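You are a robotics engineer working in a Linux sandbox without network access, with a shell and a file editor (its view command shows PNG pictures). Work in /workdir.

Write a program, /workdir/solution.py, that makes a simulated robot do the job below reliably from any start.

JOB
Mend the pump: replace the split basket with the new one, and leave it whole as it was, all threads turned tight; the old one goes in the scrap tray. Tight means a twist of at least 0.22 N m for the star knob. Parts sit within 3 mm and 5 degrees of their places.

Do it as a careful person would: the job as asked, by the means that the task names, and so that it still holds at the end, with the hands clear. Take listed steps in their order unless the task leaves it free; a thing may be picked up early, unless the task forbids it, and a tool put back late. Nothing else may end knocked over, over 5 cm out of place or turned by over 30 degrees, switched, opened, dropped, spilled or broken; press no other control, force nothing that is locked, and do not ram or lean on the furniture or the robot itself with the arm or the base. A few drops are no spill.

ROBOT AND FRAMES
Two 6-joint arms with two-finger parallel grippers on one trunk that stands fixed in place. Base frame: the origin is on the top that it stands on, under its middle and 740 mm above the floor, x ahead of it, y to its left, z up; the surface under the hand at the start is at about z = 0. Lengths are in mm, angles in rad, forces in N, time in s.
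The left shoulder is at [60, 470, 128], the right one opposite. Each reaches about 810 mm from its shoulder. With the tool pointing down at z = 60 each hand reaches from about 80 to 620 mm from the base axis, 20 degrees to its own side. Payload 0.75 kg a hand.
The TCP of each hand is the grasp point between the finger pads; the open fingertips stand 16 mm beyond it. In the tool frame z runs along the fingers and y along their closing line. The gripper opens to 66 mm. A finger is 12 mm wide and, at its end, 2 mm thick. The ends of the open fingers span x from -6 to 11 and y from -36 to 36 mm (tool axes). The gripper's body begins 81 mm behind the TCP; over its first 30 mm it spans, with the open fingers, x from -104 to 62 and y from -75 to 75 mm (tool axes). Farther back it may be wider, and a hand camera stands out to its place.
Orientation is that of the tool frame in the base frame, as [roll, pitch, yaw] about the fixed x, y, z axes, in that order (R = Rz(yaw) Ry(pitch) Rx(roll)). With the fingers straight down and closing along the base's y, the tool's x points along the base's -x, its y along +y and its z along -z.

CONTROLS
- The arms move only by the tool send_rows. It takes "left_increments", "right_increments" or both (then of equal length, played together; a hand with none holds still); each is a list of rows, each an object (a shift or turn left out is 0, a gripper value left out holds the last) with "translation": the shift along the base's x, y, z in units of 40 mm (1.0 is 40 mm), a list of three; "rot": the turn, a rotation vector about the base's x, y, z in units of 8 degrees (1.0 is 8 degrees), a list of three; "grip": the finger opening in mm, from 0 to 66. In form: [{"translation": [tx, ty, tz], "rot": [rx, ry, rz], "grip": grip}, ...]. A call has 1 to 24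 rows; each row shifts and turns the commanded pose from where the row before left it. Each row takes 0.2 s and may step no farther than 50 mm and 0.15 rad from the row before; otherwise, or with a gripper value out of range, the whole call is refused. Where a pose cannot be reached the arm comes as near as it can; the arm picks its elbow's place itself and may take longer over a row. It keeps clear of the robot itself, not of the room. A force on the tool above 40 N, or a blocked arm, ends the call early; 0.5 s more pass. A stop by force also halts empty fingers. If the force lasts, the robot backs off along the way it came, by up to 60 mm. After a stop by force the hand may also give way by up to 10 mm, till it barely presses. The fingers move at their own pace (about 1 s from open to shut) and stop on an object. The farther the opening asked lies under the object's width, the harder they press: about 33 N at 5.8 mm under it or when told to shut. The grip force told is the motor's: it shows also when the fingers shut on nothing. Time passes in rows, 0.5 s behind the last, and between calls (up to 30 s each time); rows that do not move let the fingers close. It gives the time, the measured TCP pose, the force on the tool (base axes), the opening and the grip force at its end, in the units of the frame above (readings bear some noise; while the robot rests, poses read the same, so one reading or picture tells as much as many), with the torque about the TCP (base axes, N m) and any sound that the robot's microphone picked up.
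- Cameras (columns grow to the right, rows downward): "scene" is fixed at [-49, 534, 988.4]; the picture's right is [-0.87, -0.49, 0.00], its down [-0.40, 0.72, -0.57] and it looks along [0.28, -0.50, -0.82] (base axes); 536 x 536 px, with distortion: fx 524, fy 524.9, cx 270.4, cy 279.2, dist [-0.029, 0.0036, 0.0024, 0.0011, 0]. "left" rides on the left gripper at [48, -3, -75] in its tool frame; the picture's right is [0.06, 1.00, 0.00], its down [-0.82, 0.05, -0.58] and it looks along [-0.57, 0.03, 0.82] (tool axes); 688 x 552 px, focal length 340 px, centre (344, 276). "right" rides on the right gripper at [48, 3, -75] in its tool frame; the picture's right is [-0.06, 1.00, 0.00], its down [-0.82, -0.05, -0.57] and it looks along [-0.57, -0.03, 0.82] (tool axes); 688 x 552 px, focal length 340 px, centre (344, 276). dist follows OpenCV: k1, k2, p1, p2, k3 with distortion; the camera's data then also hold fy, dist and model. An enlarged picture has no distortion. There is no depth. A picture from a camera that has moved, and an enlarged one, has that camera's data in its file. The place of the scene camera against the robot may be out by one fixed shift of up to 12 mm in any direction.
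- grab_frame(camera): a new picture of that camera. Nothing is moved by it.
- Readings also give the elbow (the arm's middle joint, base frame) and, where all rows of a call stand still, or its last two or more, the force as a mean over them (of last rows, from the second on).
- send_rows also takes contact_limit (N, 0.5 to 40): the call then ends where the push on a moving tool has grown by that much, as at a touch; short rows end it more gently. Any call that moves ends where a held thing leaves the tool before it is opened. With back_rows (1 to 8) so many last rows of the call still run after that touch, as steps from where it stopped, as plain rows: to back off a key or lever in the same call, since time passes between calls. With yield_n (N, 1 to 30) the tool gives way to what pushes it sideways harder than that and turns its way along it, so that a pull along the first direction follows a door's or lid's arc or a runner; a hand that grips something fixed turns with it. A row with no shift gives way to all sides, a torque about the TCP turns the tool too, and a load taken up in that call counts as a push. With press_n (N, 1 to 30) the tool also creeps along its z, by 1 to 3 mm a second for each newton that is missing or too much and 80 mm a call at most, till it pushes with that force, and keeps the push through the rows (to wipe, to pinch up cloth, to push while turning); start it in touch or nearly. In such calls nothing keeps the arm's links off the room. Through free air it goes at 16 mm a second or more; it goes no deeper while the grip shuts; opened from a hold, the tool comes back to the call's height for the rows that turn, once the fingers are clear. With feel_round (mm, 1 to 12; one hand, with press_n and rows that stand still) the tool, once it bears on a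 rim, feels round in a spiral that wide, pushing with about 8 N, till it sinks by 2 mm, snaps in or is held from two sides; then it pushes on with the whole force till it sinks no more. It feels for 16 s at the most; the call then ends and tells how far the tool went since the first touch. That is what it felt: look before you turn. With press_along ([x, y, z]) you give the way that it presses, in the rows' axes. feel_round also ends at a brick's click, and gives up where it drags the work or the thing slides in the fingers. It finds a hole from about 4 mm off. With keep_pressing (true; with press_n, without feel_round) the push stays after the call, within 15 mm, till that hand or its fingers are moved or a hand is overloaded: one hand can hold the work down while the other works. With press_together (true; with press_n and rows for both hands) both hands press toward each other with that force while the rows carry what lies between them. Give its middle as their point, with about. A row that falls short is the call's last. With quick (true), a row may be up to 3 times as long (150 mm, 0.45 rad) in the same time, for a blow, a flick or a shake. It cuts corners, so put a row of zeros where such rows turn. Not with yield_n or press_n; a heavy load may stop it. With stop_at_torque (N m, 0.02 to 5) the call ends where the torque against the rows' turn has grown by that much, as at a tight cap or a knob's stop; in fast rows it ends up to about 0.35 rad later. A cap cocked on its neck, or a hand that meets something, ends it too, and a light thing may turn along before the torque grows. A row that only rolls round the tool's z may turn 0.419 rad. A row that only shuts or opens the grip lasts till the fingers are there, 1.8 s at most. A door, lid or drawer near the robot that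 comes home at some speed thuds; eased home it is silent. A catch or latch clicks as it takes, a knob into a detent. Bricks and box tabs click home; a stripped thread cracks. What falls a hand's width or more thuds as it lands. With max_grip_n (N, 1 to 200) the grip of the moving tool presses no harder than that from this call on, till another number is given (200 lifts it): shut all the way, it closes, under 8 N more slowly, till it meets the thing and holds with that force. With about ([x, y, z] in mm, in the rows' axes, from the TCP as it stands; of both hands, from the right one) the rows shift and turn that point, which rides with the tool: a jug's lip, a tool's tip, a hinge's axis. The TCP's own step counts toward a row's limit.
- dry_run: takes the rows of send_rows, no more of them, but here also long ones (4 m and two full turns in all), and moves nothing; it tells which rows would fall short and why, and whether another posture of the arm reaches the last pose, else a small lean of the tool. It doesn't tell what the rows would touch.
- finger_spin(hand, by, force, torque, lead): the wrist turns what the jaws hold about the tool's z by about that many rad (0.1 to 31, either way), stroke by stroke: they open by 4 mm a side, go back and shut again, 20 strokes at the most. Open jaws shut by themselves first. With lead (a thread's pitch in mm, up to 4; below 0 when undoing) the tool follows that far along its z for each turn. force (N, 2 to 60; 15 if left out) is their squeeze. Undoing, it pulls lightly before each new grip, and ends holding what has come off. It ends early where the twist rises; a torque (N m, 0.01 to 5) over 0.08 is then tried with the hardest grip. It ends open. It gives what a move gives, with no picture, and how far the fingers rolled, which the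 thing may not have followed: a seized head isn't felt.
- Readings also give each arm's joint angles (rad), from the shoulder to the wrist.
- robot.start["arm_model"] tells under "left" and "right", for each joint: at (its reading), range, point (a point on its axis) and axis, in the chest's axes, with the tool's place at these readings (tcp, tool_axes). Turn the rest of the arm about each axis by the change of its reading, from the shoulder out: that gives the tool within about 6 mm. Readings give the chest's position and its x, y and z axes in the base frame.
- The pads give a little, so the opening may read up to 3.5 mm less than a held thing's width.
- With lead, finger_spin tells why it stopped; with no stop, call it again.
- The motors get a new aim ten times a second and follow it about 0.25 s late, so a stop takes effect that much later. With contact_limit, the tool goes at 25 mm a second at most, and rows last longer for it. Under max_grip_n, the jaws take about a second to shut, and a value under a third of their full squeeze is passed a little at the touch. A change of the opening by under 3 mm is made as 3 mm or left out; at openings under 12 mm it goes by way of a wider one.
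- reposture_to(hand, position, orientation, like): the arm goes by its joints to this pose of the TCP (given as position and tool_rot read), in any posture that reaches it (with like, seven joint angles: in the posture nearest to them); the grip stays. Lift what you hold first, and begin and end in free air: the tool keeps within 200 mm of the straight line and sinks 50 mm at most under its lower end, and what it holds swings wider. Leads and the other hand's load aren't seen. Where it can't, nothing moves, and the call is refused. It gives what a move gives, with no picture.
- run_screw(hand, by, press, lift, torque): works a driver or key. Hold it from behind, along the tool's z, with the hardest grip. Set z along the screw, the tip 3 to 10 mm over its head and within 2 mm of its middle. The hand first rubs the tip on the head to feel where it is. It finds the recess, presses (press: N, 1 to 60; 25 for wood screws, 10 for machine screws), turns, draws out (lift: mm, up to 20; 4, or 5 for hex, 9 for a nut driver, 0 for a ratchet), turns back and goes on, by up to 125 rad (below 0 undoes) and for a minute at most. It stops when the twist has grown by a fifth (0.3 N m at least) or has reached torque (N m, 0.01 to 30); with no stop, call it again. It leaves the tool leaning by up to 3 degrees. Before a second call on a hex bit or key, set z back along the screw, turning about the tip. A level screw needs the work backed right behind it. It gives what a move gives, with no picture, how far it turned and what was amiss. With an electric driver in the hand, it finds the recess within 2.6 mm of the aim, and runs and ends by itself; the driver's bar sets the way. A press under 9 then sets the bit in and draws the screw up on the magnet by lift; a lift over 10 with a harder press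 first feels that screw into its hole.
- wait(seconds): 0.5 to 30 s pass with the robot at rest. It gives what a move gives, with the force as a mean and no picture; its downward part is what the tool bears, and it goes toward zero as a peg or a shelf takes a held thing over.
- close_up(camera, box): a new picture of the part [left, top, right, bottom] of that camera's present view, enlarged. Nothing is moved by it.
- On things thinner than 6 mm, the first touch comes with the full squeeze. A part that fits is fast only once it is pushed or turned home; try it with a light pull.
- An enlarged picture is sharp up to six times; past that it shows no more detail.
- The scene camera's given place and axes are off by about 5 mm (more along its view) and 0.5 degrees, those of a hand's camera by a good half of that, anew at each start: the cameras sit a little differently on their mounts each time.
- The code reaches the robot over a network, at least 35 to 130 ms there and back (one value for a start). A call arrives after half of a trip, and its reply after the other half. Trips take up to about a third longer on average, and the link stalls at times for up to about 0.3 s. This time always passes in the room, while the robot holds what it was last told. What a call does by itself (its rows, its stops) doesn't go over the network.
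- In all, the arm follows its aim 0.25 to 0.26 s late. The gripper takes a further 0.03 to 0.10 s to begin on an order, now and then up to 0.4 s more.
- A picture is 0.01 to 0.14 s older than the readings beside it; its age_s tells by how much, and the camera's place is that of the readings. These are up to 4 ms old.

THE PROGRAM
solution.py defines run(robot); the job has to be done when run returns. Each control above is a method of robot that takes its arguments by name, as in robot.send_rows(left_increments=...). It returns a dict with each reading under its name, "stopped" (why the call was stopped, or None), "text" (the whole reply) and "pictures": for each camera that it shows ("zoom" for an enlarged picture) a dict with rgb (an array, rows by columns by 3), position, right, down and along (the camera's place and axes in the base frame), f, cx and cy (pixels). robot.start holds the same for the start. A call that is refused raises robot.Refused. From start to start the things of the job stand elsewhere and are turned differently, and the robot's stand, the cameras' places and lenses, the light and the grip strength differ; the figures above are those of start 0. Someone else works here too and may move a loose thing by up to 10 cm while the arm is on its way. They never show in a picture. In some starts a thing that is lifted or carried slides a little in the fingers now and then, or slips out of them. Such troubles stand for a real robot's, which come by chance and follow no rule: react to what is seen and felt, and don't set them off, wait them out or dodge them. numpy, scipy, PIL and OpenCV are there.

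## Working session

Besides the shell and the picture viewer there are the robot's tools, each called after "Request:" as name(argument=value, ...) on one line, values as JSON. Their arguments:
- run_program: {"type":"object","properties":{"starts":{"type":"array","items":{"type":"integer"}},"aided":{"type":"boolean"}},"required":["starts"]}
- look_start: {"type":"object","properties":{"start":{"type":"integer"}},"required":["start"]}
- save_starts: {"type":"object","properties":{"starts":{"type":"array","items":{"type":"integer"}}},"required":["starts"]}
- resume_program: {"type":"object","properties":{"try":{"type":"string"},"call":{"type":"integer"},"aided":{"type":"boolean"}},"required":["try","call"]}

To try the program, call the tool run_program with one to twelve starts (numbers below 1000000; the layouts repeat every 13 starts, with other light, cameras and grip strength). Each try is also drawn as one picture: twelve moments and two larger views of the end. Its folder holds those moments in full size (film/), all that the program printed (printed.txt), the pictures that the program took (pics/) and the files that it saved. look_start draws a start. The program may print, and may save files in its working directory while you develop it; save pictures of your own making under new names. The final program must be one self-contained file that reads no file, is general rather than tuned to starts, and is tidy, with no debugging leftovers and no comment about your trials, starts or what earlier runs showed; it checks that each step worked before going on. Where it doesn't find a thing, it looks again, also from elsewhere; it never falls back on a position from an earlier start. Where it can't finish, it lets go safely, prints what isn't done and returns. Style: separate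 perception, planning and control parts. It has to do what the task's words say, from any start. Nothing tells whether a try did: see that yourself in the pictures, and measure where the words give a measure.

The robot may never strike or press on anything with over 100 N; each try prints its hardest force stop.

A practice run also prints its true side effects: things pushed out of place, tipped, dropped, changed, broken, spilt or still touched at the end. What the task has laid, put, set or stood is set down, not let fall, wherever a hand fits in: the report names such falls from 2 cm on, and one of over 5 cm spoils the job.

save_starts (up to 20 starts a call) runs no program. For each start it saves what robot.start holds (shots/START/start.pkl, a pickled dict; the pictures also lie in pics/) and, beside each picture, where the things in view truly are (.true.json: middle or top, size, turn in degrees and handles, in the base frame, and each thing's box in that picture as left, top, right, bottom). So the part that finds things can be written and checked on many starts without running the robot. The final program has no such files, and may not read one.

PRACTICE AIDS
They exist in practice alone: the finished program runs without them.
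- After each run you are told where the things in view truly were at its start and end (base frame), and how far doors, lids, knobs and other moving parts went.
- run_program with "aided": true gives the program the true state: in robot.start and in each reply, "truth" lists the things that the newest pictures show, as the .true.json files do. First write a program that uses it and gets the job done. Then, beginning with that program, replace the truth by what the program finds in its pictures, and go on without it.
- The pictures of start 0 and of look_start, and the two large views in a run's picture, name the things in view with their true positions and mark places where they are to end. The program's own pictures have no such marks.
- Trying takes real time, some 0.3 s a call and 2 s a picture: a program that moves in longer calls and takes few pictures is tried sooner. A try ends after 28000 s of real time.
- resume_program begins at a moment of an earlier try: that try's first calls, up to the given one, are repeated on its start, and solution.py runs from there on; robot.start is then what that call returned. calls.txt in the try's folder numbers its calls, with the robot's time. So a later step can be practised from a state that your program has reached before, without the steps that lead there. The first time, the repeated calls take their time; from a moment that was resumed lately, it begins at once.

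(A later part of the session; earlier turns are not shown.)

```bash
cd /workdir; cat src/z_main.py src/m_hand.py
```

```text
# =============================================================================
# Control: the job
# =============================================================================


class Job:
    def __init__(self, robot):
        self.world = world = World()
        arms = [Arm(robot, side) for side in ("left", "right")]
        self.planner = Planner(world, {arm.side: arm.chain for arm in arms})
        self.hands = {arm.side: Hand(arm, world, self.planner) for arm in arms}
        self.scout = Scout(robot, world, self.hands)
        self.steps = ([(part, ANYWHERE) for part in world.knobs + [world.bar, world.lid]] + [(world.old, TRAY_PLACE)]
                      + [(part, SEAT) for part in [world.new, world.lid, world.bar] + world.knobs])

    def run(self):
        self.prepare()
        while self.steps:
            self.bring(*self.steps[0])
            self.steps.pop(0)

    def prepare(self):
        self.scout.survey()
        for swings in ((45, 0), (90, 20)):
            self.scout.map_table(swings)
            if self.planner.keep_berths():
                return
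        raise Failure("there is no room on the table for the parts")

    def bring(self, part, goal):
        """Carry a part, and put right what goes wrong, till it is seen at its goal."""
        trouble = None
        for _ in range(10):
            try:
                if trouble is not None:
                    self.empty_hand(part)
                    self.scout.track(part)
                    trouble = None
                else:
                    self.carry(part, goal)
                if self.has_arrived(part, goal):
                    return
            except Mishap as mishap:
                trouble = mishap
        raise Failure(str(trouble or f"the {part.name} does not come to rest at its place"))

    def plan(self, part, goal):
        way = self.planner.carry(part, goal)
        if way is None:
            raise Failure(f"no hand can bring the {part.name} to the {goal}")
        return way

    def carry(self, part, goal):
        """Take a part to its goal, or a stage toward it."""
        scout = self.scout
        scout.review()
        side = self.plan(part, goal).side
        if goal == TRAY_PLACE:
            scout.find(self.world.tray)
        if goal == SEAT or part.mount is not None:
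            scout.find_pump(side)
        if part.mount is None:
            scout.find(part, side)
        way = self.plan(part, goal)
        hand = scout.engage(way.side)
        if goal == SEAT and part.kind is STAR_KNOB and part.mount is not None and not part.tight:
            hand.screw_home(part, False)
        else:
            hand.take(part, way.hold)
        if hand.part is not None:
            self.put(hand, goal if way.relay is None else ANYWHERE, way.relay)

    def put(self, hand, goal, place=None):
        """Bring the held part to a place at its goal, planning anew where things have been moved meanwhile."""
        for _ in range(3):
            places = [place] if place is not None else [frame for _, frame in self.planner.places(hand.side, hand.part, hand.hold, goal)]
            place = hand.hover(places, goal == SEAT)
            if not self.scout.review():
                break
            place = None
        else:
            raise Mishap("things don't stay where they are")
        if goal == SEAT:
            hand.fit_on(place)
        else:
            hand.set_down(place)

    def empty_hand(self, part):
        hand = self.scout.hand
        hand.come_clear(part)
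        if hand.part is not None:
            self.put(hand, ANYWHERE)

    def has_arrived(self, part, goal):
        if goal == SEAT:
            return part.mount is not None and (part.tight or part.kind is not STAR_KNOB) and self.is_seated(part)
        return part.frame is not None and (goal == ANYWHERE or self.is_in_tray(part))

    def is_in_tray(self, part):
        tray = self.world.tray
        if length((part.frame - tray.frame)[:2, 3]) < 70:
            self.scout.find(tray, self.scout.hand.side)
        return np.abs(transform(inverse(tray.frame), part.frame[:3, 3])[:2]).max() < 40

    def is_seated(self, part):
        """Look at how a part sits on the pump."""
        if not self.scout.sees_on_pump(part, part.mount):
            raise Mishap(f"the {part.name} is not on the pump")
        miss = difference(part.mount, part.seat)
        turn = wrap(yaw_of(part.mount) - yaw_of(part.seat), part.kind.period) if part.kind.flat else 0.0
        if length(miss[:2]) > 4.5 or abs(miss[2]) > 2.8 or max(lean_of(part.mount), abs(turn)) > 4 * DEG:
            return False
        part.mount, part.berth = levelled(part.mount, part.seat[2, 3]), None
        return True

    def leave(self):
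        """Set down what is still held and take the hands away."""
        for _ in range(3 if self.steps and self.scout.hand is not None else 0):
            with suppress(Mishap):
                self.empty_hand(self.steps[0][0])
                break
        for hand in self.hands.values():
            with suppress(Mishap):
                hand.rest()


def run(robot):
    job = Job(robot)
    try:
        job.run()
    except (Failure, Mishap) as trouble:
        print(f"Stopped: {trouble}.")
        print("Not done: " + "; ".join(f"{part.name} to the {goal}" for part, goal in job.steps) + ".")
    job.leave()


# =============================================================================
# Control: what one hand does with its camera and its fingers
# =============================================================================

NUDGED, MOVED, GUESSED = (1.5, 0.5), (12.0, 5.0), (25.0, 6.0)   # how far a thing may be off: mm, degrees
FIRM, STRONG, MEDIUM, LIGHT, FAINT = 200, 20, 12, 8, 2          # grips, N
SNUG, TIGHT = 0.14, 0.42                                        # twists on a knob, N m


def fit_part(view, kind, frame, doubt, pivot, others=(), radius=15):
    """Fit a part whose pose is roughly known; a knob may be turned any way."""
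    turns = (0, -20, 20) if kind is STAR_KNOB else (0,)
    return best_of([search_shape(view, kind.shape, frame @ upright(0, 0, 0, turn * DEG), doubt, pivot, others, radius)
                    for turn in turns])


class Hand:
    def __init__(self, arm, world, planner):
        self.arm, self.side, self.world, self.planner = arm, arm.side, world, planner
        self.part = self.hold = None    # what is held, and its pose in the tool's frame

    # --- going ---

    def points(self):
        """Points on the hand and its load, in the tool's frame."""
        load = [] if self.part is None else [transform(self.hold, self.part.kind.shape.skin())]
        return np.vstack([hand_points(self.arm.opening)] + load)

    def way_to(self, goal):
        return self.planner.route(self.side, self.arm.tool, goal, self.points(), self.world.things() + ROBOT)

    def travel(self, goal):
        """Go to a pose, clear of everything."""
        route = self.way_to(goal)
        if not route:
            raise Mishap(f"the {self.side} hand has no clear way")
        self.arm.sweep(route)

    def rest(self, swing=0.0):
        goal = self.planner.rest_pose(self.side, swing)
        if length(difference(goal, self.arm.tool) * [1, 1, 1, 200, 200, 200]) > 45:
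            self.travel(goal)

    def look_at(self, point, distance):
        for goal in self.planner.look_poses(self.side, point, distance):
            route = self.way_to(goal)
            if route:
                self.arm.sweep(route)
                return self.view()
        raise Mishap(f"the {self.side} hand can't get a look")

    # --- seeing ---

    def view(self):
        """A new picture, from which the hold of a held part is corrected."""
        view = self.arm.view()
        if self.part is not None:
            self.see_hold(view)
        return view

    def see_hold(self, view):
        tool, kind = self.arm.tool, self.part.kind
        if self.arm.opening < kind.width - 6:
            raise Mishap(f"the {self.part.name} slipped out of the fingers")
        axes = np.kron(np.eye(2), level_axes(tool))
        doubt = axes @ spread(0.6 if kind is CLAMP_BAR else 2.5, 0.5, 3, 1, 4, 1) @ axes.T
        if kind is STAR_KNOB:
            doubt += spread(0, 0, 0, 2, 2, 12)
        fit = fit_part(view, kind, tool @ self.hold, doubt, transform(tool @ self.hold, UP * kind.handle), radius=30)
        if fit.is_good(0.5):
            self.hold = inverse(tool) @ fit.frame
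        return fit.is_good(0.5)

    def in_the_way(self, part=None):
        """What may hide a loose part, or else the pump, as (shape, frame) pairs."""
        things = self.world.loose() if part is None else self.world.things(part)
        held = [] if self.part is None else [(self.part.kind.shape, self.arm.tool @ self.hold)]
        return [(things, np.eye(4))] + held

    def see_pump(self, view, drifts=(NUDGED,), guess=None, but=None):
        """Correct the pump's place; tells whether the picture shows it."""
        for drift in drifts:
            frame = self.arm.locate(view, self.world.pump_shape(but), self.world.pump if guess is None else guess,
                                    drift, self.in_the_way())
            if frame is not None:
                self.world.pump = frame
                return True
        return False

    def see_loose(self, view, part, drift=MOVED, guess=None):
        """Correct the place of a part on the table; tells whether the picture shows it."""
        frame = self.arm.locate(view, part.kind.shape, part.frame if guess is None else guess, drift, self.in_the_way(part))
        if frame is not None:
            part.frame = frame
        return frame is not None

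    def see_mount(self, view, part, doubt):
        """Correct where a part sits on the pump; tells whether the picture shows it."""
        frame = self.world.frame_of(part)
        others = [(self.world.pump_shape(part), self.world.pump)]
        fit = fit_part(view, part.kind, frame, doubt, transform(frame, UP * part.kind.handle), others)
        if fit.is_good(0.55):
            part.mount = inverse(self.world.pump) @ fit.frame
        return fit.is_good(0.55)

    def see_closely(self, part):
        """Correct the place of a part that is under the hand."""
        view = self.view()
        if part.mount is None:
            seen = self.see_loose(view, part, (4.0, 2.0))
        else:
            self.see_pump(view)
            seen = self.see_mount(view, part, spread(1.5, 1.5, 1, 0.3, 0.3, 12 if part.kind is STAR_KNOB else 1))
        if not seen:
            raise Mishap(f"the {part.name} is not where it was")

    # --- taking ---

    def reach(self, part, hold):
        """Put the open fingers round a part; gives the tool's axes there."""
        arm, world, kind = self.arm, self.world, part.kind
        grasp = world.frame_of(part) @ inverse(hold)
        arm.grip(opening_for(kind))
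        self.travel(backed(grasp))
        self.see_closely(part)
        frame = world.frame_of(part)
        grasp = frame @ inverse(hold) if kind.flat else grasp_of(kind, frame, grasp[:3, :3])
        arm.settle(backed(grasp), 3.0, tries=2)
        for _ in range(2):
            arm.glide(grasp, 8)
            if arm.tool[2, 3] < grasp[2, 3] + 6:
                break
        else:
            raise Mishap(f"the fingers met something at the {part.name}")
        arm.settle(grasp, 1.0, pad_of(kind), tries=4)
        return grasp[:3, :3]

    def clasp(self, part, force):
        """Shut the fingers on a part; gives the hold."""
        hold = inverse(self.arm.tool) @ self.world.frame_of(part)
        if abs(self.arm.grip(0, force) - part.kind.width) > 4.5:
            raise Mishap(f"the fingers missed the {part.name}")
        return shifted(hold, (0, -transform(hold, UP * part.kind.handle)[1], 0))

    def adopt(self, part, hold):
        self.part, self.hold, self.arm.load = part, hold, part.kind.weight
        part.frame, part.mount, part.tight = None, None, False

    def lift(self, height, guarded):
        """Draw the held part straight up; where guarded, bit by bit, letting go if it is caught."""
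        arm, name = self.arm, self.part.name
        start = arm.tool
        for rise in (7, 16, 28) if guarded else ():
            arm.glide(shifted(start, UP * rise), 5, free=False)
            if arm.tool[2, 3] < start[2, 3] + rise - 9:
                arm.glide(start, 5, free=False)
                self.let_go()
                raise Mishap(f"the {name} is caught")
        arm.glide(shifted(start, UP * height), 10)

    def take(self, part, hold):
        on_pump = part.mount is not None
        axes = self.reach(part, hold)
        if on_pump and part.kind is STAR_KNOB:
            Knobwork(self, part, axes).unscrew()
        else:
            self.adopt(part, self.clasp(part, FIRM))
            self.lift(lift_for(part, on_pump), on_pump)
        self.view()

    def come_clear(self, part):
        """Get away from the work on a part after a mishap, with the part if it is still held."""
        arm = self.arm
        if self.part is not None and arm.grip(0, FIRM) < part.kind.width - 6:
            self.let_go()
        if self.part is None:
            arm.grip(opening_for(part.kind))
            if arm.tool[2, 3] < 300:
                self.withdraw()
            return
        frame = arm.tool @ self.hold
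        on_pump = length((frame - self.world.pump @ part.seat)[:2, 3]) < 40
        rise = (part.seat[2, 3] if on_pump else 0.0) + lift_for(part, on_pump) - frame[2, 3]
        if rise > 5:
            self.lift(rise, on_pump and rise > 28)
        self.view()

    # --- putting ---

    def over(self, frame, height):
        """The tool pose that holds the part so high over frame."""
        return shifted(frame, UP * height) @ inverse(self.hold)

    def height_over(self, frame):
        return (self.arm.tool @ self.hold)[2, 3] - frame[2, 3]

    def lower(self, frame, beyond):
        """Lower the held part toward frame, and up to beyond mm past it, till it bears; gives its height over frame."""
        height = aim = self.height_over(frame)
        while aim > -beyond and height - aim < 4 + np.clip(height - 1, 0, 3):
            aim = min(aim, height + 2) - 3
            self.arm.glide(self.over(frame, aim), 4, free=False)
            height = self.height_over(frame)
        return height

    def let_go(self):
        """Open the fingers; gives where the part was."""
        frame, part = self.arm.tool @ self.hold, self.part
        self.arm.relax()
        self.arm.grip(opening_for(part.kind))
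        self.part, self.hold, self.arm.load, part.trail = None, None, 0.0, frame[:3, 3]
        return frame

    def withdraw(self):
        self.arm.glide(backed(self.arm.tool))

    def hover(self, places, on_pump):
        """Carry the held part to over the first of the places to which there is a way; gives that one."""
        for frame in places[:12]:
            route = self.way_to(self.over(frame, lift_for(self.part, on_pump) + (0 if on_pump else frame[2, 3])))
            if route:
                self.arm.sweep(route)
                return frame
        raise Mishap(f"the {self.side} hand can't get to a place for the {self.part.name}")

    def set_down(self, frame):
        """Stand the held part on the table or in the tray."""
        part = self.part
        self.view()
        self.arm.glide(self.over(frame, 12))
        if not -14 < self.lower(frame, 22) < 10:
            self.world.table.rule_out(frame[:3, 3])
            raise Mishap(f"the {part.name} finds no stand there")
        part.frame = levelled(self.let_go(), frame[2, 3])
        self.withdraw()
        self.see_closely(part)

    def fit_on(self, frame):
        """Put the held part on the pump."""
        arm, world, part, kind = self.arm, self.world, self.part, self.part.kind
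        mount = shifted(inverse(world.pump) @ frame, UP * THREAD * (kind is STAR_KNOB))
        self.see_pump(self.view(), (NUDGED, MOVED))
        for offset in ((0, 0), (1, 0), (-1, 0), (0, 0), (2, 0), (-2, 0), (0, 1), (0, -1), (1, 1), (-1, -1), (1, -1), (-1, 1)):
            arm.settle(self.over(world.pump @ mount, self.height_over(world.pump @ mount)), 3.0, tries=1)
            arm.glide(self.over(world.pump @ mount, kind.entry + 5), 8)
            self.see_pump(self.view())
            frame = shifted(world.pump @ mount, level_axes(arm.tool)[:, :2] @ offset * 1.4 * kind.play)
            arm.settle(self.over(frame, kind.entry + 3), 0.7 * kind.play, self.hold[:3, 3])
            if self.lower(frame, 8) < min(4.0, 0.6 * kind.entry):
                part.mount = mount
                if kind is not STAR_KNOB:
                    self.let_go()
                    return self.withdraw()
                if Knobwork(self, part, arm.tool[:3, :3]).takes_thread():
                    return self.screw_home(part, True)
        raise Mishap(f"the {part.name} does not go into its place")

    def screw_home(self, knob, on_thread):
        """Screw down a knob that is on its stud; if it turns out not to be on the thread, it is left in the hand."""
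        holds = self.planner.holds(self.side, knob, self.world.frame_of(knob), True)
        if not holds:
            raise Mishap("the star knob is out of reach")
        work = Knobwork(self, knob, self.reach(knob, holds[0][1]))
        if on_thread or not work.comes_off():
            work.screw()
            self.withdraw()


class Knobwork:
    """A hand at a knob on its stud.  Its turn counts clockwise from above, from the tool axes of the grasp."""

    def __init__(self, hand, knob, axes):
        self.hand, self.arm, self.world, self.knob, self.axes = hand, hand.arm, hand.world, knob, axes
        self.swing = hand.planner.swing(hand.side, self.world.frame_of(knob), axes)
        self.unseen = 0.0   # how far the knob has been turned since the last look at it

    @property
    def turn(self):
        return wrap(bearing(self.axes[:, 1]) - bearing(self.arm.tool[:3, 1]))

    def grasp(self, turn):
        return grasp_of(STAR_KNOB, self.world.frame_of(self.knob), turn_z(-turn) @ self.axes)

    def spin(self, turn, pace=0.41, press=0.0, **options):
        """Bring the hand round the knob's axis to a turn; tells whether a torque limit ended that."""
        if hangs_straight(self.axes):
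            return self.arm.roll(turn - self.turn, pace, **options)
        return self.arm.orbit(self.world.frame_of(self.knob)[:3, 3], turn - self.turn, pace, press, **options)

    def look(self):
        """Correct the pump's place by the knob's, and the knob's height where the count of its turns is clearly wrong."""
        knob, before = self.knob, self.knob.mount
        if not self.hand.see_mount(self.hand.view(), knob, spread(1.5, 1.5, 2, 0.1, 0.1, 12)):
            raise Mishap("the star knob is not where it was")
        shift = self.world.pump[:3, :3] @ (knob.mount - before)[:3, 3]
        self.world.pump = shifted(self.world.pump, shift * (1, 1, 0))
        knob.mount = upright(*before[:2, 3], before[2, 3] + shift[2] * (abs(shift[2]) > 2.5), yaw_of(knob.mount))
        self.unseen = 0.0

    def regrip(self, turn):
        """Let go and bring the open fingers round to a turn."""
        self.spin(turn, grip=opening_for(STAR_KNOB))
        if self.unseen > 1.5 * TURN:
            self.look()
        self.arm.settle(self.grasp(turn), 1.3, tries=3)

    def stroke(self, turn, force, limit, pace=0.41, press=0.0):
        """Grip the knob and go to a turn, or till the twist has grown by limit; gives the angle and whether it has."""
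        knob, before = self.knob, self.turn
        stiff = self.spin(turn, pace, press, grip=0, max_grip_n=force, stop_at_torque=limit)
        if abs(self.arm.opening - STAR_KNOB.width) > 4.5:
            raise Mishap("the fingers missed the star knob")
        angle = self.turn - before
        height = np.clip(knob.mount[2, 3] - angle * PITCH / TURN, KNOB_Z, KNOB_Z + THREAD)
        knob.mount = levelled(knob.mount @ upright(0, 0, 0, -angle), height)
        self.unseen += abs(angle)
        return abs(angle), stiff

    def comes_off(self):
        """Draw the knob up with a grip too faint to lift the pump; tells whether it is still in the fingers then."""
        hand, arm, knob = self.hand, self.arm, self.knob
        start, hold = arm.tool, hand.clasp(knob, FAINT)
        with suppress(Mishap):
            arm.glide(shifted(start, UP * 27), 5, free=False)
        if arm.tool[2, 3] > start[2, 3] + 21 and arm.opening > STAR_KNOB.width - 3:
            hand.adopt(knob, hold)
            arm.grip(0, FIRM)
            return True
        arm.grip(opening_for(STAR_KNOB))
        self.unseen = math.inf
        return False

    def takes_thread(self):
        """Start the held knob, which is pressed on its stud, on the thread; where it doesn't take, it is held over it."""
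        self.hand.part = None
        self.stroke(0.6, FIRM, TIGHT, 0.2, 2.0)
        self.arm.relax()
        return not self.comes_off()

    def unscrew(self):
        """Turn the knob off its stud; ends holding it."""
        left = (KNOB_Z + THREAD - self.knob.mount[2, 3]) / PITCH * TURN + 0.8
        if left < 1.5 * TURN and self.comes_off():
            return
        turned = 0.0
        while turned < 2.5 * THREAD / PITCH * TURN:
            last = left <= 2 * self.swing
            self.regrip(min(left, self.swing) if last else self.swing)
            angle, stiff = self.stroke(0.0 if last else -self.swing, *((STRONG, 2.0) if turned < 2 else (LIGHT, TIGHT)))
            turned, left = turned + max(angle, 0.5), left - angle
            if left < 0.3 or stiff:
                if self.comes_off():
                    return
                left = max(left, 1.3)
        raise Mishap("the star knob does not come off")

    def screw(self):
        """Turn the knob down its thread and tighten it."""
        turned = 0.0
        while turned < 1.6 * THREAD / PITCH * TURN:
            self.regrip(-self.swing)
            left = (self.knob.mount[2, 3] - KNOB_Z) / PITCH * TURN
            angle, stiff = self.stroke(self.swing, MEDIUM, SNUG, 0.41 if left > 2 * self.swing + 0.5 else 0.11)
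            turned += max(angle, 0.5)
            if (stiff or self.arm.twist > SNUG) and self.tighten():
                self.knob.tight = True
                return
        raise Mishap("the star knob does not go tight")

    def tighten(self):
        """Turn the knob slowly, grip by grip, till it stands the twist that is due; gives up if it still runs freely."""
        arm = self.arm
        self.unseen = math.inf
        for _ in range(6):
            self.regrip(0.0)
            arm.grip(0, FIRM)
            twists = [0.0]
            while len(twists) <= 10 and twists[-1] < TIGHT:
                arm.roll(0.03)
                twists.append(arm.twist)
            if len(twists) <= 7:
                arm.grip(opening_for(STAR_KNOB))
                return True
            if max(twists[-3:]) < SNUG:
                break
        return False
```

```bash
cd /workdir; cat src/a_geom.py src/b_shape.py src/c_parts.py src/d_view.py
```

```text
import math
from collections import namedtuple
from contextlib import suppress
from dataclasses import dataclass, field

import cv2
import numpy as np
from scipy.sparse.csgraph import dijkstra
from scipy.spatial.transform import Rotation

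# =============================================================================
# Geometry.  Poses are 4 x 4 matrices; lengths are in mm, angles in rad.
# =============================================================================

DEG, TURN = math.pi / 180, 2 * math.pi
UP = np.array([0.0, 0.0, 1.0])


def rotation(vector):
    return Rotation.from_rotvec(vector).as_matrix()


def rotation_vector(matrix):
    return Rotation.from_matrix(matrix).as_rotvec()


def pose(position=(0, 0, 0), axes=None):
    result = np.eye(4)
    result[:3, 3] = position
    if axes is not None:
        result[:3, :3] = axes
    return result


def upright(x, y, z=0.0, yaw=0.0):
    return pose((x, y, z), rotation(UP * yaw))


def levelled(frame, z):
    """The upright frame at height z over or under frame."""
    return upright(frame[0, 3], frame[1, 3], z, yaw_of(frame))


def inverse(frame):
    return pose(-frame[:3, :3].T @ frame[:3, 3], frame[:3, :3].T)


def transform(frame, points):
    return np.asarray(points, float) @ frame[:3, :3].T + frame[:3, 3]


def shifted(frame, shift):
    return pose(frame[:3, 3] + shift, frame[:3, :3])


def nudge(change, pivot):
    """The motion that turns by change[3:] about pivot and then shifts by change[:3]."""
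    turn = rotation(change[3:])
    return pose(pivot + change[:3] - turn @ pivot, turn)


def difference(goal, frame):
    """Shift and rotation vector that take frame to goal."""
    return np.r_[goal[:3, 3] - frame[:3, 3], rotation_vector(goal[:3, :3] @ frame[:3, :3].T)]


def yaw_of(frame):
    return math.atan2(frame[1, 0], frame[0, 0])


def lean_of(frame):
    return math.acos(min(1.0, frame[2, 2]))


def bearing(vector):
    return math.atan2(vector[1], vector[0])


def wrap(angle, period=TURN):
    return (angle + period / 2) % period - period / 2


def length(vector):
    return float(np.linalg.norm(vector))


def spread(*deviations):
    """Covariance of a pose from its deviations: three in mm, three in degrees."""
    return np.diag((np.array(deviations, float) * [1, 1, 1, DEG, DEG, DEG]) ** 2)



# =============================================================================
# Perception: shapes made of edges and solids
# =============================================================================

ANY, BRIGHT, RED, YELLOW, DARK = range(5)   # how a face differs from what lies past its edge

Cylinder = namedtuple("Cylinder", "x y radius bottom top bore cue")
Box = namedtuple("Box", "low high frame")


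@dataclass
class Shape:
    """Edges to look for, and upright solids that hide things and are kept clear of.

    An edge point is a row: position (3), tangent (3), direction off its face (3), cue.
    """
    edges: np.ndarray = field(default_factory=lambda: np.zeros((0, 10)))
    cylinders: list = field(default_factory=list)
    boxes: list = field(default_factory=list)

    def __add__(self, other):
        return Shape(np.vstack([self.edges, other.edges]), self.cylinders + other.cylinders, self.boxes + other.boxes)

    def placed(self, frame):
        """The shape moved to an upright frame."""
        edges = self.edges.copy()
        edges[:, :9] = (edges[:, :9].reshape(-1, 3) @ frame[:3, :3].T).reshape(-1, 9)
        edges[:, :3] += frame[:3, 3]
        cylinders = []
        for c in self.cylinders:
            x, y, z = transform(frame, (c.x, c.y, 0))
            cylinders.append(c._replace(x=x, y=y, bottom=c.bottom + z, top=c.top + z))
        return Shape(edges, cylinders, [b._replace(frame=frame @ b.frame) for b in self.boxes])

    def edges_from(self, eye):
        """All edge points, with the outlines of the cylinders that have a cue, as seen from eye."""
        rows = [self.edges]
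        for c in self.cylinders:
            distance = math.hypot(eye[0] - c.x, eye[1] - c.y)
            if c.cue is None or distance < 2 * c.radius:
                continue
            for side in (-1, 1):
                angle = math.atan2(eye[1] - c.y, eye[0] - c.x) + side * math.acos(c.radius / distance)
                out = np.array([math.cos(angle), math.sin(angle), 0.0])
                foot = np.array([c.x, c.y, 0.0]) + c.radius * out
                rows.append(line(foot + UP * c.bottom, foot + UP * c.top, out, c.cue, 2.5).edges)
        return np.vstack(rows)

    def hides(self, eye, points, slack=0.8):
        """Which points lie behind the solids, seen from eye (all in the shape's frame)."""
        hidden = np.zeros(len(points), bool)

        def slab(start, ray, low, high):
            ray = np.where(np.abs(ray) < 1e-9, 1e-9, ray)
            a, b = (low + slack - start) / ray, (high - slack - start) / ray
            return np.minimum(a, b), np.maximum(a, b)

        ray = eye - points
        for c in self.cylinders:
            offset = points[:, :2] - (c.x, c.y)
            a = (ray[:, :2] ** 2).sum(1) + 1e-9
            b = (offset * ray[:, :2]).sum(1)

            def within(radius):
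                root = np.sqrt(np.maximum(b * b - a * ((offset ** 2).sum(1) - radius ** 2), 0))
                return (-b - root) / a, (-b + root) / a

            (low, high), (near, far) = slab(points[:, 2], ray[:, 2], c.bottom, c.top), within(c.radius - slack)
            enter, leave = np.maximum(np.maximum(low, near), 0), np.minimum(np.minimum(high, far), 1)
            blocked = enter < leave
            if c.bore:
                near, far = within(c.bore + slack)
                blocked &= (enter < near) | (far < leave)
            hidden |= blocked
        for low, high, frame in self.boxes:
            enter, leave = slab(transform(inverse(frame), points), ray @ frame[:3, :3], low, high)
            hidden |= np.maximum(enter.max(1), 0) < np.minimum(leave.min(1), 1)
        return hidden

    def gap(self, points):
        """Distances from points to the nearest solid, below 0 inside one."""
        def distance(beyond):
            return np.linalg.norm(np.maximum(beyond, 0), axis=-1) + np.minimum(beyond.max(-1), 0)

        gaps = np.full(points.shape[:-1], 1e4)
        for c in self.cylinders:
            gaps = np.minimum(gaps, distance(np.stack([
                np.hypot(points[..., 0] - c.x, points[..., 1] - c.y) - c.radius,
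                np.maximum(c.bottom - points[..., 2], points[..., 2] - c.top)], -1)))
        for low, high, frame in self.boxes:
            local = transform(inverse(frame), points)
            gaps = np.minimum(gaps, distance(np.maximum(low - local, local - high)))
        return gaps

    def skin(self, step=22.0):
        """Points on the surfaces of the solids."""
        def marks(low, high):
            return np.linspace(low, high, math.ceil((high - low) / step) + 1)

        points = []
        for c in self.cylinders:
            levels = [(c.radius, z) for z in marks(c.bottom, c.top)] + [(r, c.bottom) for r in marks(0, c.radius)[:-1]]
            points += [(c.x + r * math.cos(a), c.y + r * math.sin(a), z) for r, z in levels
                       for a in np.linspace(0, TURN, max(1, math.ceil(TURN * r / step)), endpoint=False)]
        for low, high, frame in self.boxes:
            grid = np.stack(np.meshgrid(*map(marks, low, high)), -1).reshape(-1, 3)
            points += list(transform(frame, grid[((grid == low) | (grid == high)).any(1)]))
        return np.array(points)


def curve(points, tangents, outs, cue):
    rows = np.zeros((len(points), 10))
    rows[:, :3], rows[:, 3:6], rows[:, 6:9], rows[:, 9] = points, tangents, outs, cue
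    return Shape(rows)


def line(start, end, out, cue, step=4.0):
    start, end = np.array(start, float), np.array(end, float)
    count = max(2, round(length(end - start) / step))
    share = (np.arange(count)[:, None] + 0.5) / count
    return curve(start + share * (end - start), (end - start) / length(end - start), out, cue)


def ring(radius, z, cue, count, centre=(0, 0), hole=False):
    """A level circle: the outer edge of a face, or with hole its inner edge."""
    angle = (np.arange(count) + 0.5) * TURN / count
    out = np.c_[np.cos(angle), np.sin(angle), np.zeros(count)]
    return curve(radius * out + (*centre, z), np.cross(UP, out), -out if hole else out, cue)


def rectangle(half_x, half_y, z, cue, step=4.0, corner=0.0):
    shape = Shape()
    for s in (-1, 1):
        shape += line((s * half_x, corner - half_y, z), (s * half_x, half_y - corner, z), (s, 0, 0), cue, step)
        shape += line((corner - half_x, s * half_y, z), (half_x - corner, s * half_y, z), (0, s, 0), cue, step)
    return shape


def cylinder(radius, bottom, top, centre=(0, 0), cue=None, bore=0.0):
    return Shape(cylinders=[Cylinder(*centre, radius, bottom, top, bore, cue)])


def box(low, high):
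    return Shape(boxes=[Box(np.array(low, float), np.array(high, float), np.eye(4))])


def joined(shapes):
    return sum(shapes, Shape())


# =============================================================================
# Perception: the parts.  Each frame lies in the middle of the part's underside;
# the pump's lies on the table under the strainer pot, x toward the motor.
# =============================================================================

STUD_Y, STUD_TOP, RIM_Z = 84.0, 233.6, 165.0
BASKET_Z, LID_Z, BAR_Z, KNOB_Z = 53.0, 158.0, 209.0, 223.0
TRAY_FLOOR, TRAY_RIM = 4.0, 35.0
PITCH, THREAD = 1.25, 7.5   # of the studs; a knob comes free that far over its seat


def star(z, cue):
    def outline(a):
        return (18.43 + 1.52 * np.cos(6 * a))[:, None] * np.c_[np.cos(a), np.sin(a), np.zeros(len(a))]
    angle = (np.arange(60) + 0.5) * math.pi / 30
    tangent = outline(angle + 1e-3) - outline(angle - 1e-3)
    tangent /= np.linalg.norm(tangent, axis=1)[:, None]
    return curve(outline(angle) + UP * z, tangent, np.cross(tangent, UP), cue)


def stud(y):
    return (cylinder(6.5, 170, 208.7, (0, y), ANY) + ring(6.5, 208.7, ANY, 12, (0, y))
            + cylinder(4, 208.7, STUD_TOP - 1, (0, y), ANY) + ring(3.1, STUD_TOP, ANY, 10, (0, y)))


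KNOB = star(26.9, ANY) + star(15.1, RED) + cylinder(18, 14, 27.5) + cylinder(10.7, 0, 13, cue=RED)
BAR = (rectangle(100, 13, 14, ANY, 5) + box((-100, -13, 0), (100, 13, 14))
       + joined(ring(4.8, 14, ANY, 12, (s * STUD_Y, 0), hole=True) for s in (-1, 1)))
LID = (ring(65.9, 13.4, ANY, 72) + ring(47.9, 13.4, ANY, 48) + cylinder(66, 6, 13.4) + cylinder(52, 0, 6)
       + cylinder(42, 13, 29) + cylinder(17.6, 32, 51, cue=ANY) + ring(17.6, 51, ANY, 24))
BASKET = (ring(51, 100, ANY, 60) + ring(39.7, 100, BRIGHT, 48, hole=True) + rectangle(19.7, 4.6, 126, ANY, 3, 2)
          + joined(line((s * 22, t * 4.1, 99.5), (s * 38, t * 4.1, 99.5), (0, t, 0), BRIGHT, 2.5)
                   for s in (-1, 1) for t in (-1, 1))
          + box((-20, -4.6, 97), (20, 4.6, 126)) + cylinder(51, 96, 99.5) + cylinder(41, 0, 96))
TRAY = (rectangle(80, 80, TRAY_RIM, YELLOW, 7, 10) + rectangle(74.5, 74.5, 1, YELLOW, 7, 10)
        + box((-74.5, -74.5, 0), (74.5, 74.5, 25)) + box((-79, -79, 25), (79, 79, TRAY_RIM)))
PUMP = (ring(27, 174.4, BRIGHT, 36, (97.9, 0)) + ring(16.7, 174.4, BRIGHT, 24, (97.9, 0), hole=True)
        + stud(STUD_Y) + stud(-STUD_Y) + cylinder(27, 140, 174, (97.9, 0))
        + cylinder(67, 0, RIM_Z, bore=54) + box((-12, 66, 145), (12, 96, RIM_Z)) + box((-12, -96, 145), (12, -66, RIM_Z))
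        + box((-90, -28, 60), (-60, 28, 135)) + box((60, -72, 0), (130, 72, 150)) + box((130, -62, 0), (236, 62, 160)))
OPEN_POT = ring(67, RIM_Z, ANY, 72)


@dataclass(frozen=True, eq=False)
class Kind:
    """What a loose part looks like and how it is held."""
    shape: Shape
    period: float          # the turn after which it looks the same; 0 for a round one
    handle: float = 0.0    # the height on it at which the pads take it
    depth: float = 0.0     # the tool's z there
    width: float = 0.0     # the opening that the fingers read on it
    flat: bool = False     # whether it can only be taken across its y
    weight: float = 0.5    # N
    entry: float = 0.0     # how far over its place on the pump its close fit begins
    play: float = 0.0      # how far it may be off sideways there


STAR_KNOB = Kind(KNOB, TURN / 6, handle=21, depth=5, width=38.5, weight=0.2, entry=3.1, play=1.0)
CLAMP_BAR = Kind(BAR, math.pi, handle=8.5, depth=11, width=25.6, flat=True, weight=2.0, entry=24.6, play=1.0)
STRAINER_LID = Kind(LID, 0.0, handle=43.5, depth=8, width=35, weight=1.5, entry=7.0, play=1.5)
STRAINER_BASKET = Kind(BASKET, math.pi, handle=115, depth=5, width=8.5, flat=True, entry=16.0, play=2.0)
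SCRAP_TRAY = Kind(TRAY, TURN / 4)


@dataclass(eq=False)
class Part:
    name: str
    kind: Kind
    seat: np.ndarray = None     # where it belongs, in the pump's frame
    mount: np.ndarray = None    # where it is in the pump's frame, while it is on the pump
    frame: np.ndarray = None    # where it stands, while it is neither on the pump nor held
    berth: np.ndarray = None    # the place on the table that is kept for it
    trail: np.ndarray = None    # the point at which it was last known to be
    tight: bool = False         # whether it has been tightened, for a knob

# =============================================================================
# Perception: fitting a shape to a picture
# =============================================================================


class View:
    """A picture, with the pose that its camera is believed to have."""

    def __init__(self, picture, frame=None):
        self.rgb = picture["rgb"]
        self.height, self.width = self.rgb.shape[:2]
        self.focal = np.array([picture["f"], picture.get("fy", picture["f"])])
        self.centre = np.array([picture["cx"], picture["cy"]]) - 0.5
        self.dist = picture.get("dist")
        if frame is None:
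            axes = np.column_stack([picture[name] for name in ("right", "down", "along")])
            frame = pose(picture["position"], Rotation.from_matrix(axes).as_matrix())
        self.frame = frame
        self.blocked = np.zeros((self.height, self.width), np.uint8)
        smooth = cv2.GaussianBlur(self.rgb.astype(np.float32), (0, 0), 0.7)
        red, green, blue = cv2.split(smooth + 12)
        self.layers = cv2.merge([np.sqrt((red + green + blue) / 3) / 4,
                                 (red - green) / (red + green) * 1.6,
                                 (green - blue) / (green + blue) * 1.6])

    @property
    def eye(self):
        return self.frame[:3, 3]

    def project(self, points):
        """Pixels and depths of points."""
        local = (np.asarray(points, float) - self.eye) @ self.frame[:3, :3]
        depth = local[..., 2]
        plane = local[..., :2] / np.maximum(depth, 1.0)[..., None]
        if self.dist is not None:
            k1, k2, p1, p2, k3 = self.dist
            x, y = np.clip(plane[..., 0], -1.5, 1.5), np.clip(plane[..., 1], -1.5, 1.5)
            r2 = x * x + y * y
            gain = 1 + r2 * (k1 + r2 * (k2 + r2 * k3))
            plane = np.stack([x * gain + 2 * p1 * x * y + p2 * (r2 + 2 * x * x),
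                              y * gain + p1 * (r2 + 2 * y * y) + 2 * p2 * x * y], -1)
        return plane * self.focal + self.centre, depth

    def shows(self, points, margin=4):
        """Which points fall in the picture, clear of its blocked parts."""
        pixel, depth = self.project(points)
        inside = ((depth > 15) & (pixel.min(-1) >= margin)
                  & (pixel[..., 0] < self.width - margin) & (pixel[..., 1] < self.height - margin))
        pixel = np.where(inside[..., None], pixel, 0).astype(int)
        return inside & (self.blocked[pixel[..., 1], pixel[..., 0]] == 0)

    def block(self, points, margin=0.0):
        """Block the convex outline of points, widened by margin mm."""
        pixels, depth = self.project(points)
        if depth.min() > 15:
            outline = cv2.convexHull(np.round(np.clip(pixels, -5000, 5000)).astype(np.int32))
            cv2.fillConvexPoly(self.blocked, outline, 1)
            cv2.polylines(self.blocked, [outline], True, 1, 1 + min(250, round(2 * margin * self.focal[0] / depth.min())))

    def sample(self, image, pixels):
        grid = np.ascontiguousarray(pixels, np.float32)
        return cv2.remap(image, grid, None, cv2.INTER_LINEAR, borderMode=cv2.BORDER_REPLICATE)


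def in_sight(shape, edges, eye):
    """Which edge points the shape itself lets be seen; yellow ones count on its outline only."""
    seen = ~shape.hides(eye, edges[:, :3])
    yellow = edges[:, 9] == YELLOW
    if yellow.any():
        beside = edges[yellow, :3] + 3 * edges[yellow, 6:9]
        seen[yellow] &= ~shape.hides(2 * beside - eye, beside)
    return seen


def hidden_by(others, eye, points):
    """Which points lie behind any of the (shape, frame) pairs."""
    hidden = np.zeros(len(points), bool)
    for shape, frame in others:
        back = inverse(frame)
        hidden |= shape.hides(transform(back, eye), transform(back, points), -1.0)
    return hidden


def visible_edges(view, shape, frame, others=()):
    """The shape's edge points that the view should show; others are (shape, frame) in the way."""
    eye = transform(inverse(frame), view.eye)
    edges = shape.edges_from(eye)
    points = transform(frame, edges[:, :3])
    keep = view.shows(points) & in_sight(shape, edges, eye) & ~hidden_by(others, view.eye, points)
    edges = edges[keep]
    pixels, _ = view.project(points[keep])
    ahead, _ = view.project(transform(frame, edges[:, :3] + 0.5 * edges[:, 3:6]))
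    scale = 0.5 * view.focal[0] / np.maximum(view.project(points[keep])[1], 1)
    return edges[np.linalg.norm(ahead - pixels, axis=1) > 0.2 * scale]


def edge_pixels(view, edges, frame):
    """Pixels of edge points, and the unit normals there that point off their faces."""
    pixels, _ = view.project(transform(frame, edges[:, :3]))
    tangent = view.project(transform(frame, edges[:, :3] + 0.5 * edges[:, 3:6]))[0] - pixels
    out = view.project(transform(frame, edges[:, :3] + 0.5 * edges[:, 6:9]))[0] - pixels
    normal = np.c_[tangent[:, 1], -tangent[:, 0]] / np.maximum(np.linalg.norm(tangent, axis=1), 1e-9)[:, None]
    return pixels, normal * np.where((normal * out).sum(1) < 0, -1, 1)[:, None]


def contrast(slope, cues):
    """How strongly the slopes of the three layers (last axis) speak for the cues."""
    light, red, yellow = slope[..., 0], slope[..., 1], slope[..., 2]
    by_cue = [np.sqrt(light ** 2 + red ** 2 + yellow ** 2), -light, -red, -yellow, light]
    return np.choose(np.asarray(cues, int), by_cue)


def find_edges(view, pixels, normals, cues, reach):
    """Search along each normal; gives the offset of the likeliest edge and its weight."""
    count = int(reach) + 3
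    steps = np.arange(-count, count + 1)
    grid = pixels[:, None] + steps[None, :, None] * normals[:, None]
    sideways = np.c_[-normals[:, 1], normals[:, 0]][:, None]
    profile = np.mean([view.sample(view.layers, grid + s * sideways) for s in (-2, -1, 0, 1, 2)], axis=0)
    slope = contrast((profile[:, 2:] - profile[:, :-2]) / 2, cues[:, None])
    left, middle, right = slope[:, :-2], slope[:, 1:-1], slope[:, 2:]
    offset = steps[2:-2] + np.clip(0.5 * (left - right) / np.minimum(left - 2 * middle + right, -1e-9), -0.5, 0.5)
    strength = np.where((middle > np.maximum(left, 0)) & (middle >= right), middle, 0)
    weight = np.clip((strength - 0.012) / 0.03, 0, 1)
    best = np.argmax(weight * np.sqrt(strength) * np.exp(-2 * (offset / reach) ** 2), axis=1)
    index = np.arange(len(pixels))
    return offset[index, best], weight[index, best]


@dataclass
class Fit:
    frame: np.ndarray        # the fitted pose
    information: np.ndarray  # what the picture alone tells about a nudge about the pivot
    support: float           # share of the expected edge points that were found in place
    count: int               # number of expected edge points

    def is_good(self, support=0.6, count=24):
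        return self.support >= support and self.count >= count


def fit_shape(view, shape, frame, doubt, pivot=None, others=(), reach=12.0, start=None):
    """Move shape from frame until its edges match the picture's.

    doubt is the covariance of frame as a nudge about pivot; start is a better first guess.
    """
    pivot = frame[:3, 3] if pivot is None else pivot
    prior = np.linalg.inv(doubt)
    change = np.zeros(6)
    if start is not None:
        motion = start @ inverse(frame)
        change = np.r_[transform(motion, pivot) - pivot, rotation_vector(motion[:3, :3])]
    probes = np.diag([0.05, 0.05, 0.05, 3e-4, 3e-4, 3e-4])
    information, support, count = np.zeros((6, 6)), 0.0, 0
    for search in [r for r in (32, 24, 16, 12, 8, 6, 4) if r <= reach] + [3, 2.5, 2.5]:
        now = nudge(change, pivot) @ frame
        edges = visible_edges(view, shape, now, others)
        if len(edges) < 8:
            return Fit(frame, np.zeros((6, 6)), 0.0, len(edges))
        pixels, normals = edge_pixels(view, edges, now)
        offset, weight = find_edges(view, pixels, normals, edges[:, 9], search)
        jacobian = np.column_stack([
            ((view.project(transform(nudge(change + probe, pivot) @ frame, edges[:, :3]))[0] - pixels)
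             * normals).sum(1) / probe.sum() for probe in probes])
        step = np.zeros(6)
        for tolerance in (search, search / 2, search / 3, search / 3):
            trust = weight / (1 + ((offset - jacobian @ step) / tolerance) ** 2) ** 2 / (0.7 + search / 3) ** 2
            information = jacobian.T @ (trust[:, None] * jacobian)
            step = np.linalg.solve(information + prior, jacobian.T @ (trust * offset) - prior @ change)
        change += step
        support = float(np.mean((weight > 0.2) & (np.abs(offset - jacobian @ step) < 1.2)))
        count = len(edges)
    return Fit(nudge(change, pivot) @ frame, information, support, count)


def best_shifts(view, shape, frame, radius, others=(), keep=3):
    """Poses near frame at which the outline, slid up to radius pixels over the picture, matches best, with scores."""
    edges = visible_edges(view, shape, frame, others)
    if len(edges) < 8:
        return []
    edges = edges[::1 + len(edges) // 250]
    pixels, normals = edge_pixels(view, edges, frame)
    layers = cv2.GaussianBlur(view.layers, (0, 0), 2.5)
    steps = np.arange(-(radius // 3), radius // 3 + 1) * 3.0
    shifts = np.stack(np.meshgrid(steps, steps), -1).reshape(-1, 2)
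    grid = pixels[:, None] + shifts[None]
    slope = view.sample(layers, grid + 3 * normals[:, None]) - view.sample(layers, grid - 3 * normals[:, None])
    free = view.sample(view.blocked, grid) == 0
    score = (np.clip(contrast(slope, edges[:, 9:]), -0.1, 0.3) * free).mean(0).reshape(len(steps), -1).astype(np.float32)
    peaks = np.flatnonzero(score >= cv2.dilate(score, np.ones((5, 5))))
    depth = view.project(transform(frame, edges[:, :3]).mean(0))[1]
    return [(score.flat[i], shifted(frame, view.frame[:3, :2] @ shifts[i] * depth / view.focal[0]))
            for i in peaks[np.argsort(-score.flat[peaks])[:keep]]]


def best_of(fits):
    """The fit that explains most, where one that shows little of the shape counts for less."""
    most = max(fit.count for fit in fits)
    return max(fits, key=lambda fit: fit.support * min(fit.count, 0.8 * most))


def search_shape(view, shape, frame, doubt, pivot=None, others=(), radius=45):
    """Like fit_shape, for a frame that may be out by up to radius pixels and turned in the picture."""
    middle = transform(frame, shape.edges[:, :3].mean(0))
    ray = (middle - view.eye) / length(middle - view.eye)
    turns = min(2, int(math.sqrt(ray @ doubt[3:, 3:] @ ray) / (2 * DEG))) if radius > 24 else 0
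    guesses = [guess for turn in range(-turns, turns + 1) for guess in
               best_shifts(view, shape, nudge(np.r_[0, 0, 0, ray * turn * 4.5 * DEG], middle) @ frame, radius, others)]
    starts = [None] + [start for _, start in sorted(guesses, key=lambda guess: -guess[0])[:3 + turns]]
    return best_of([fit_shape(view, shape, frame, doubt, pivot, others, 12, start) for start in starts])
```

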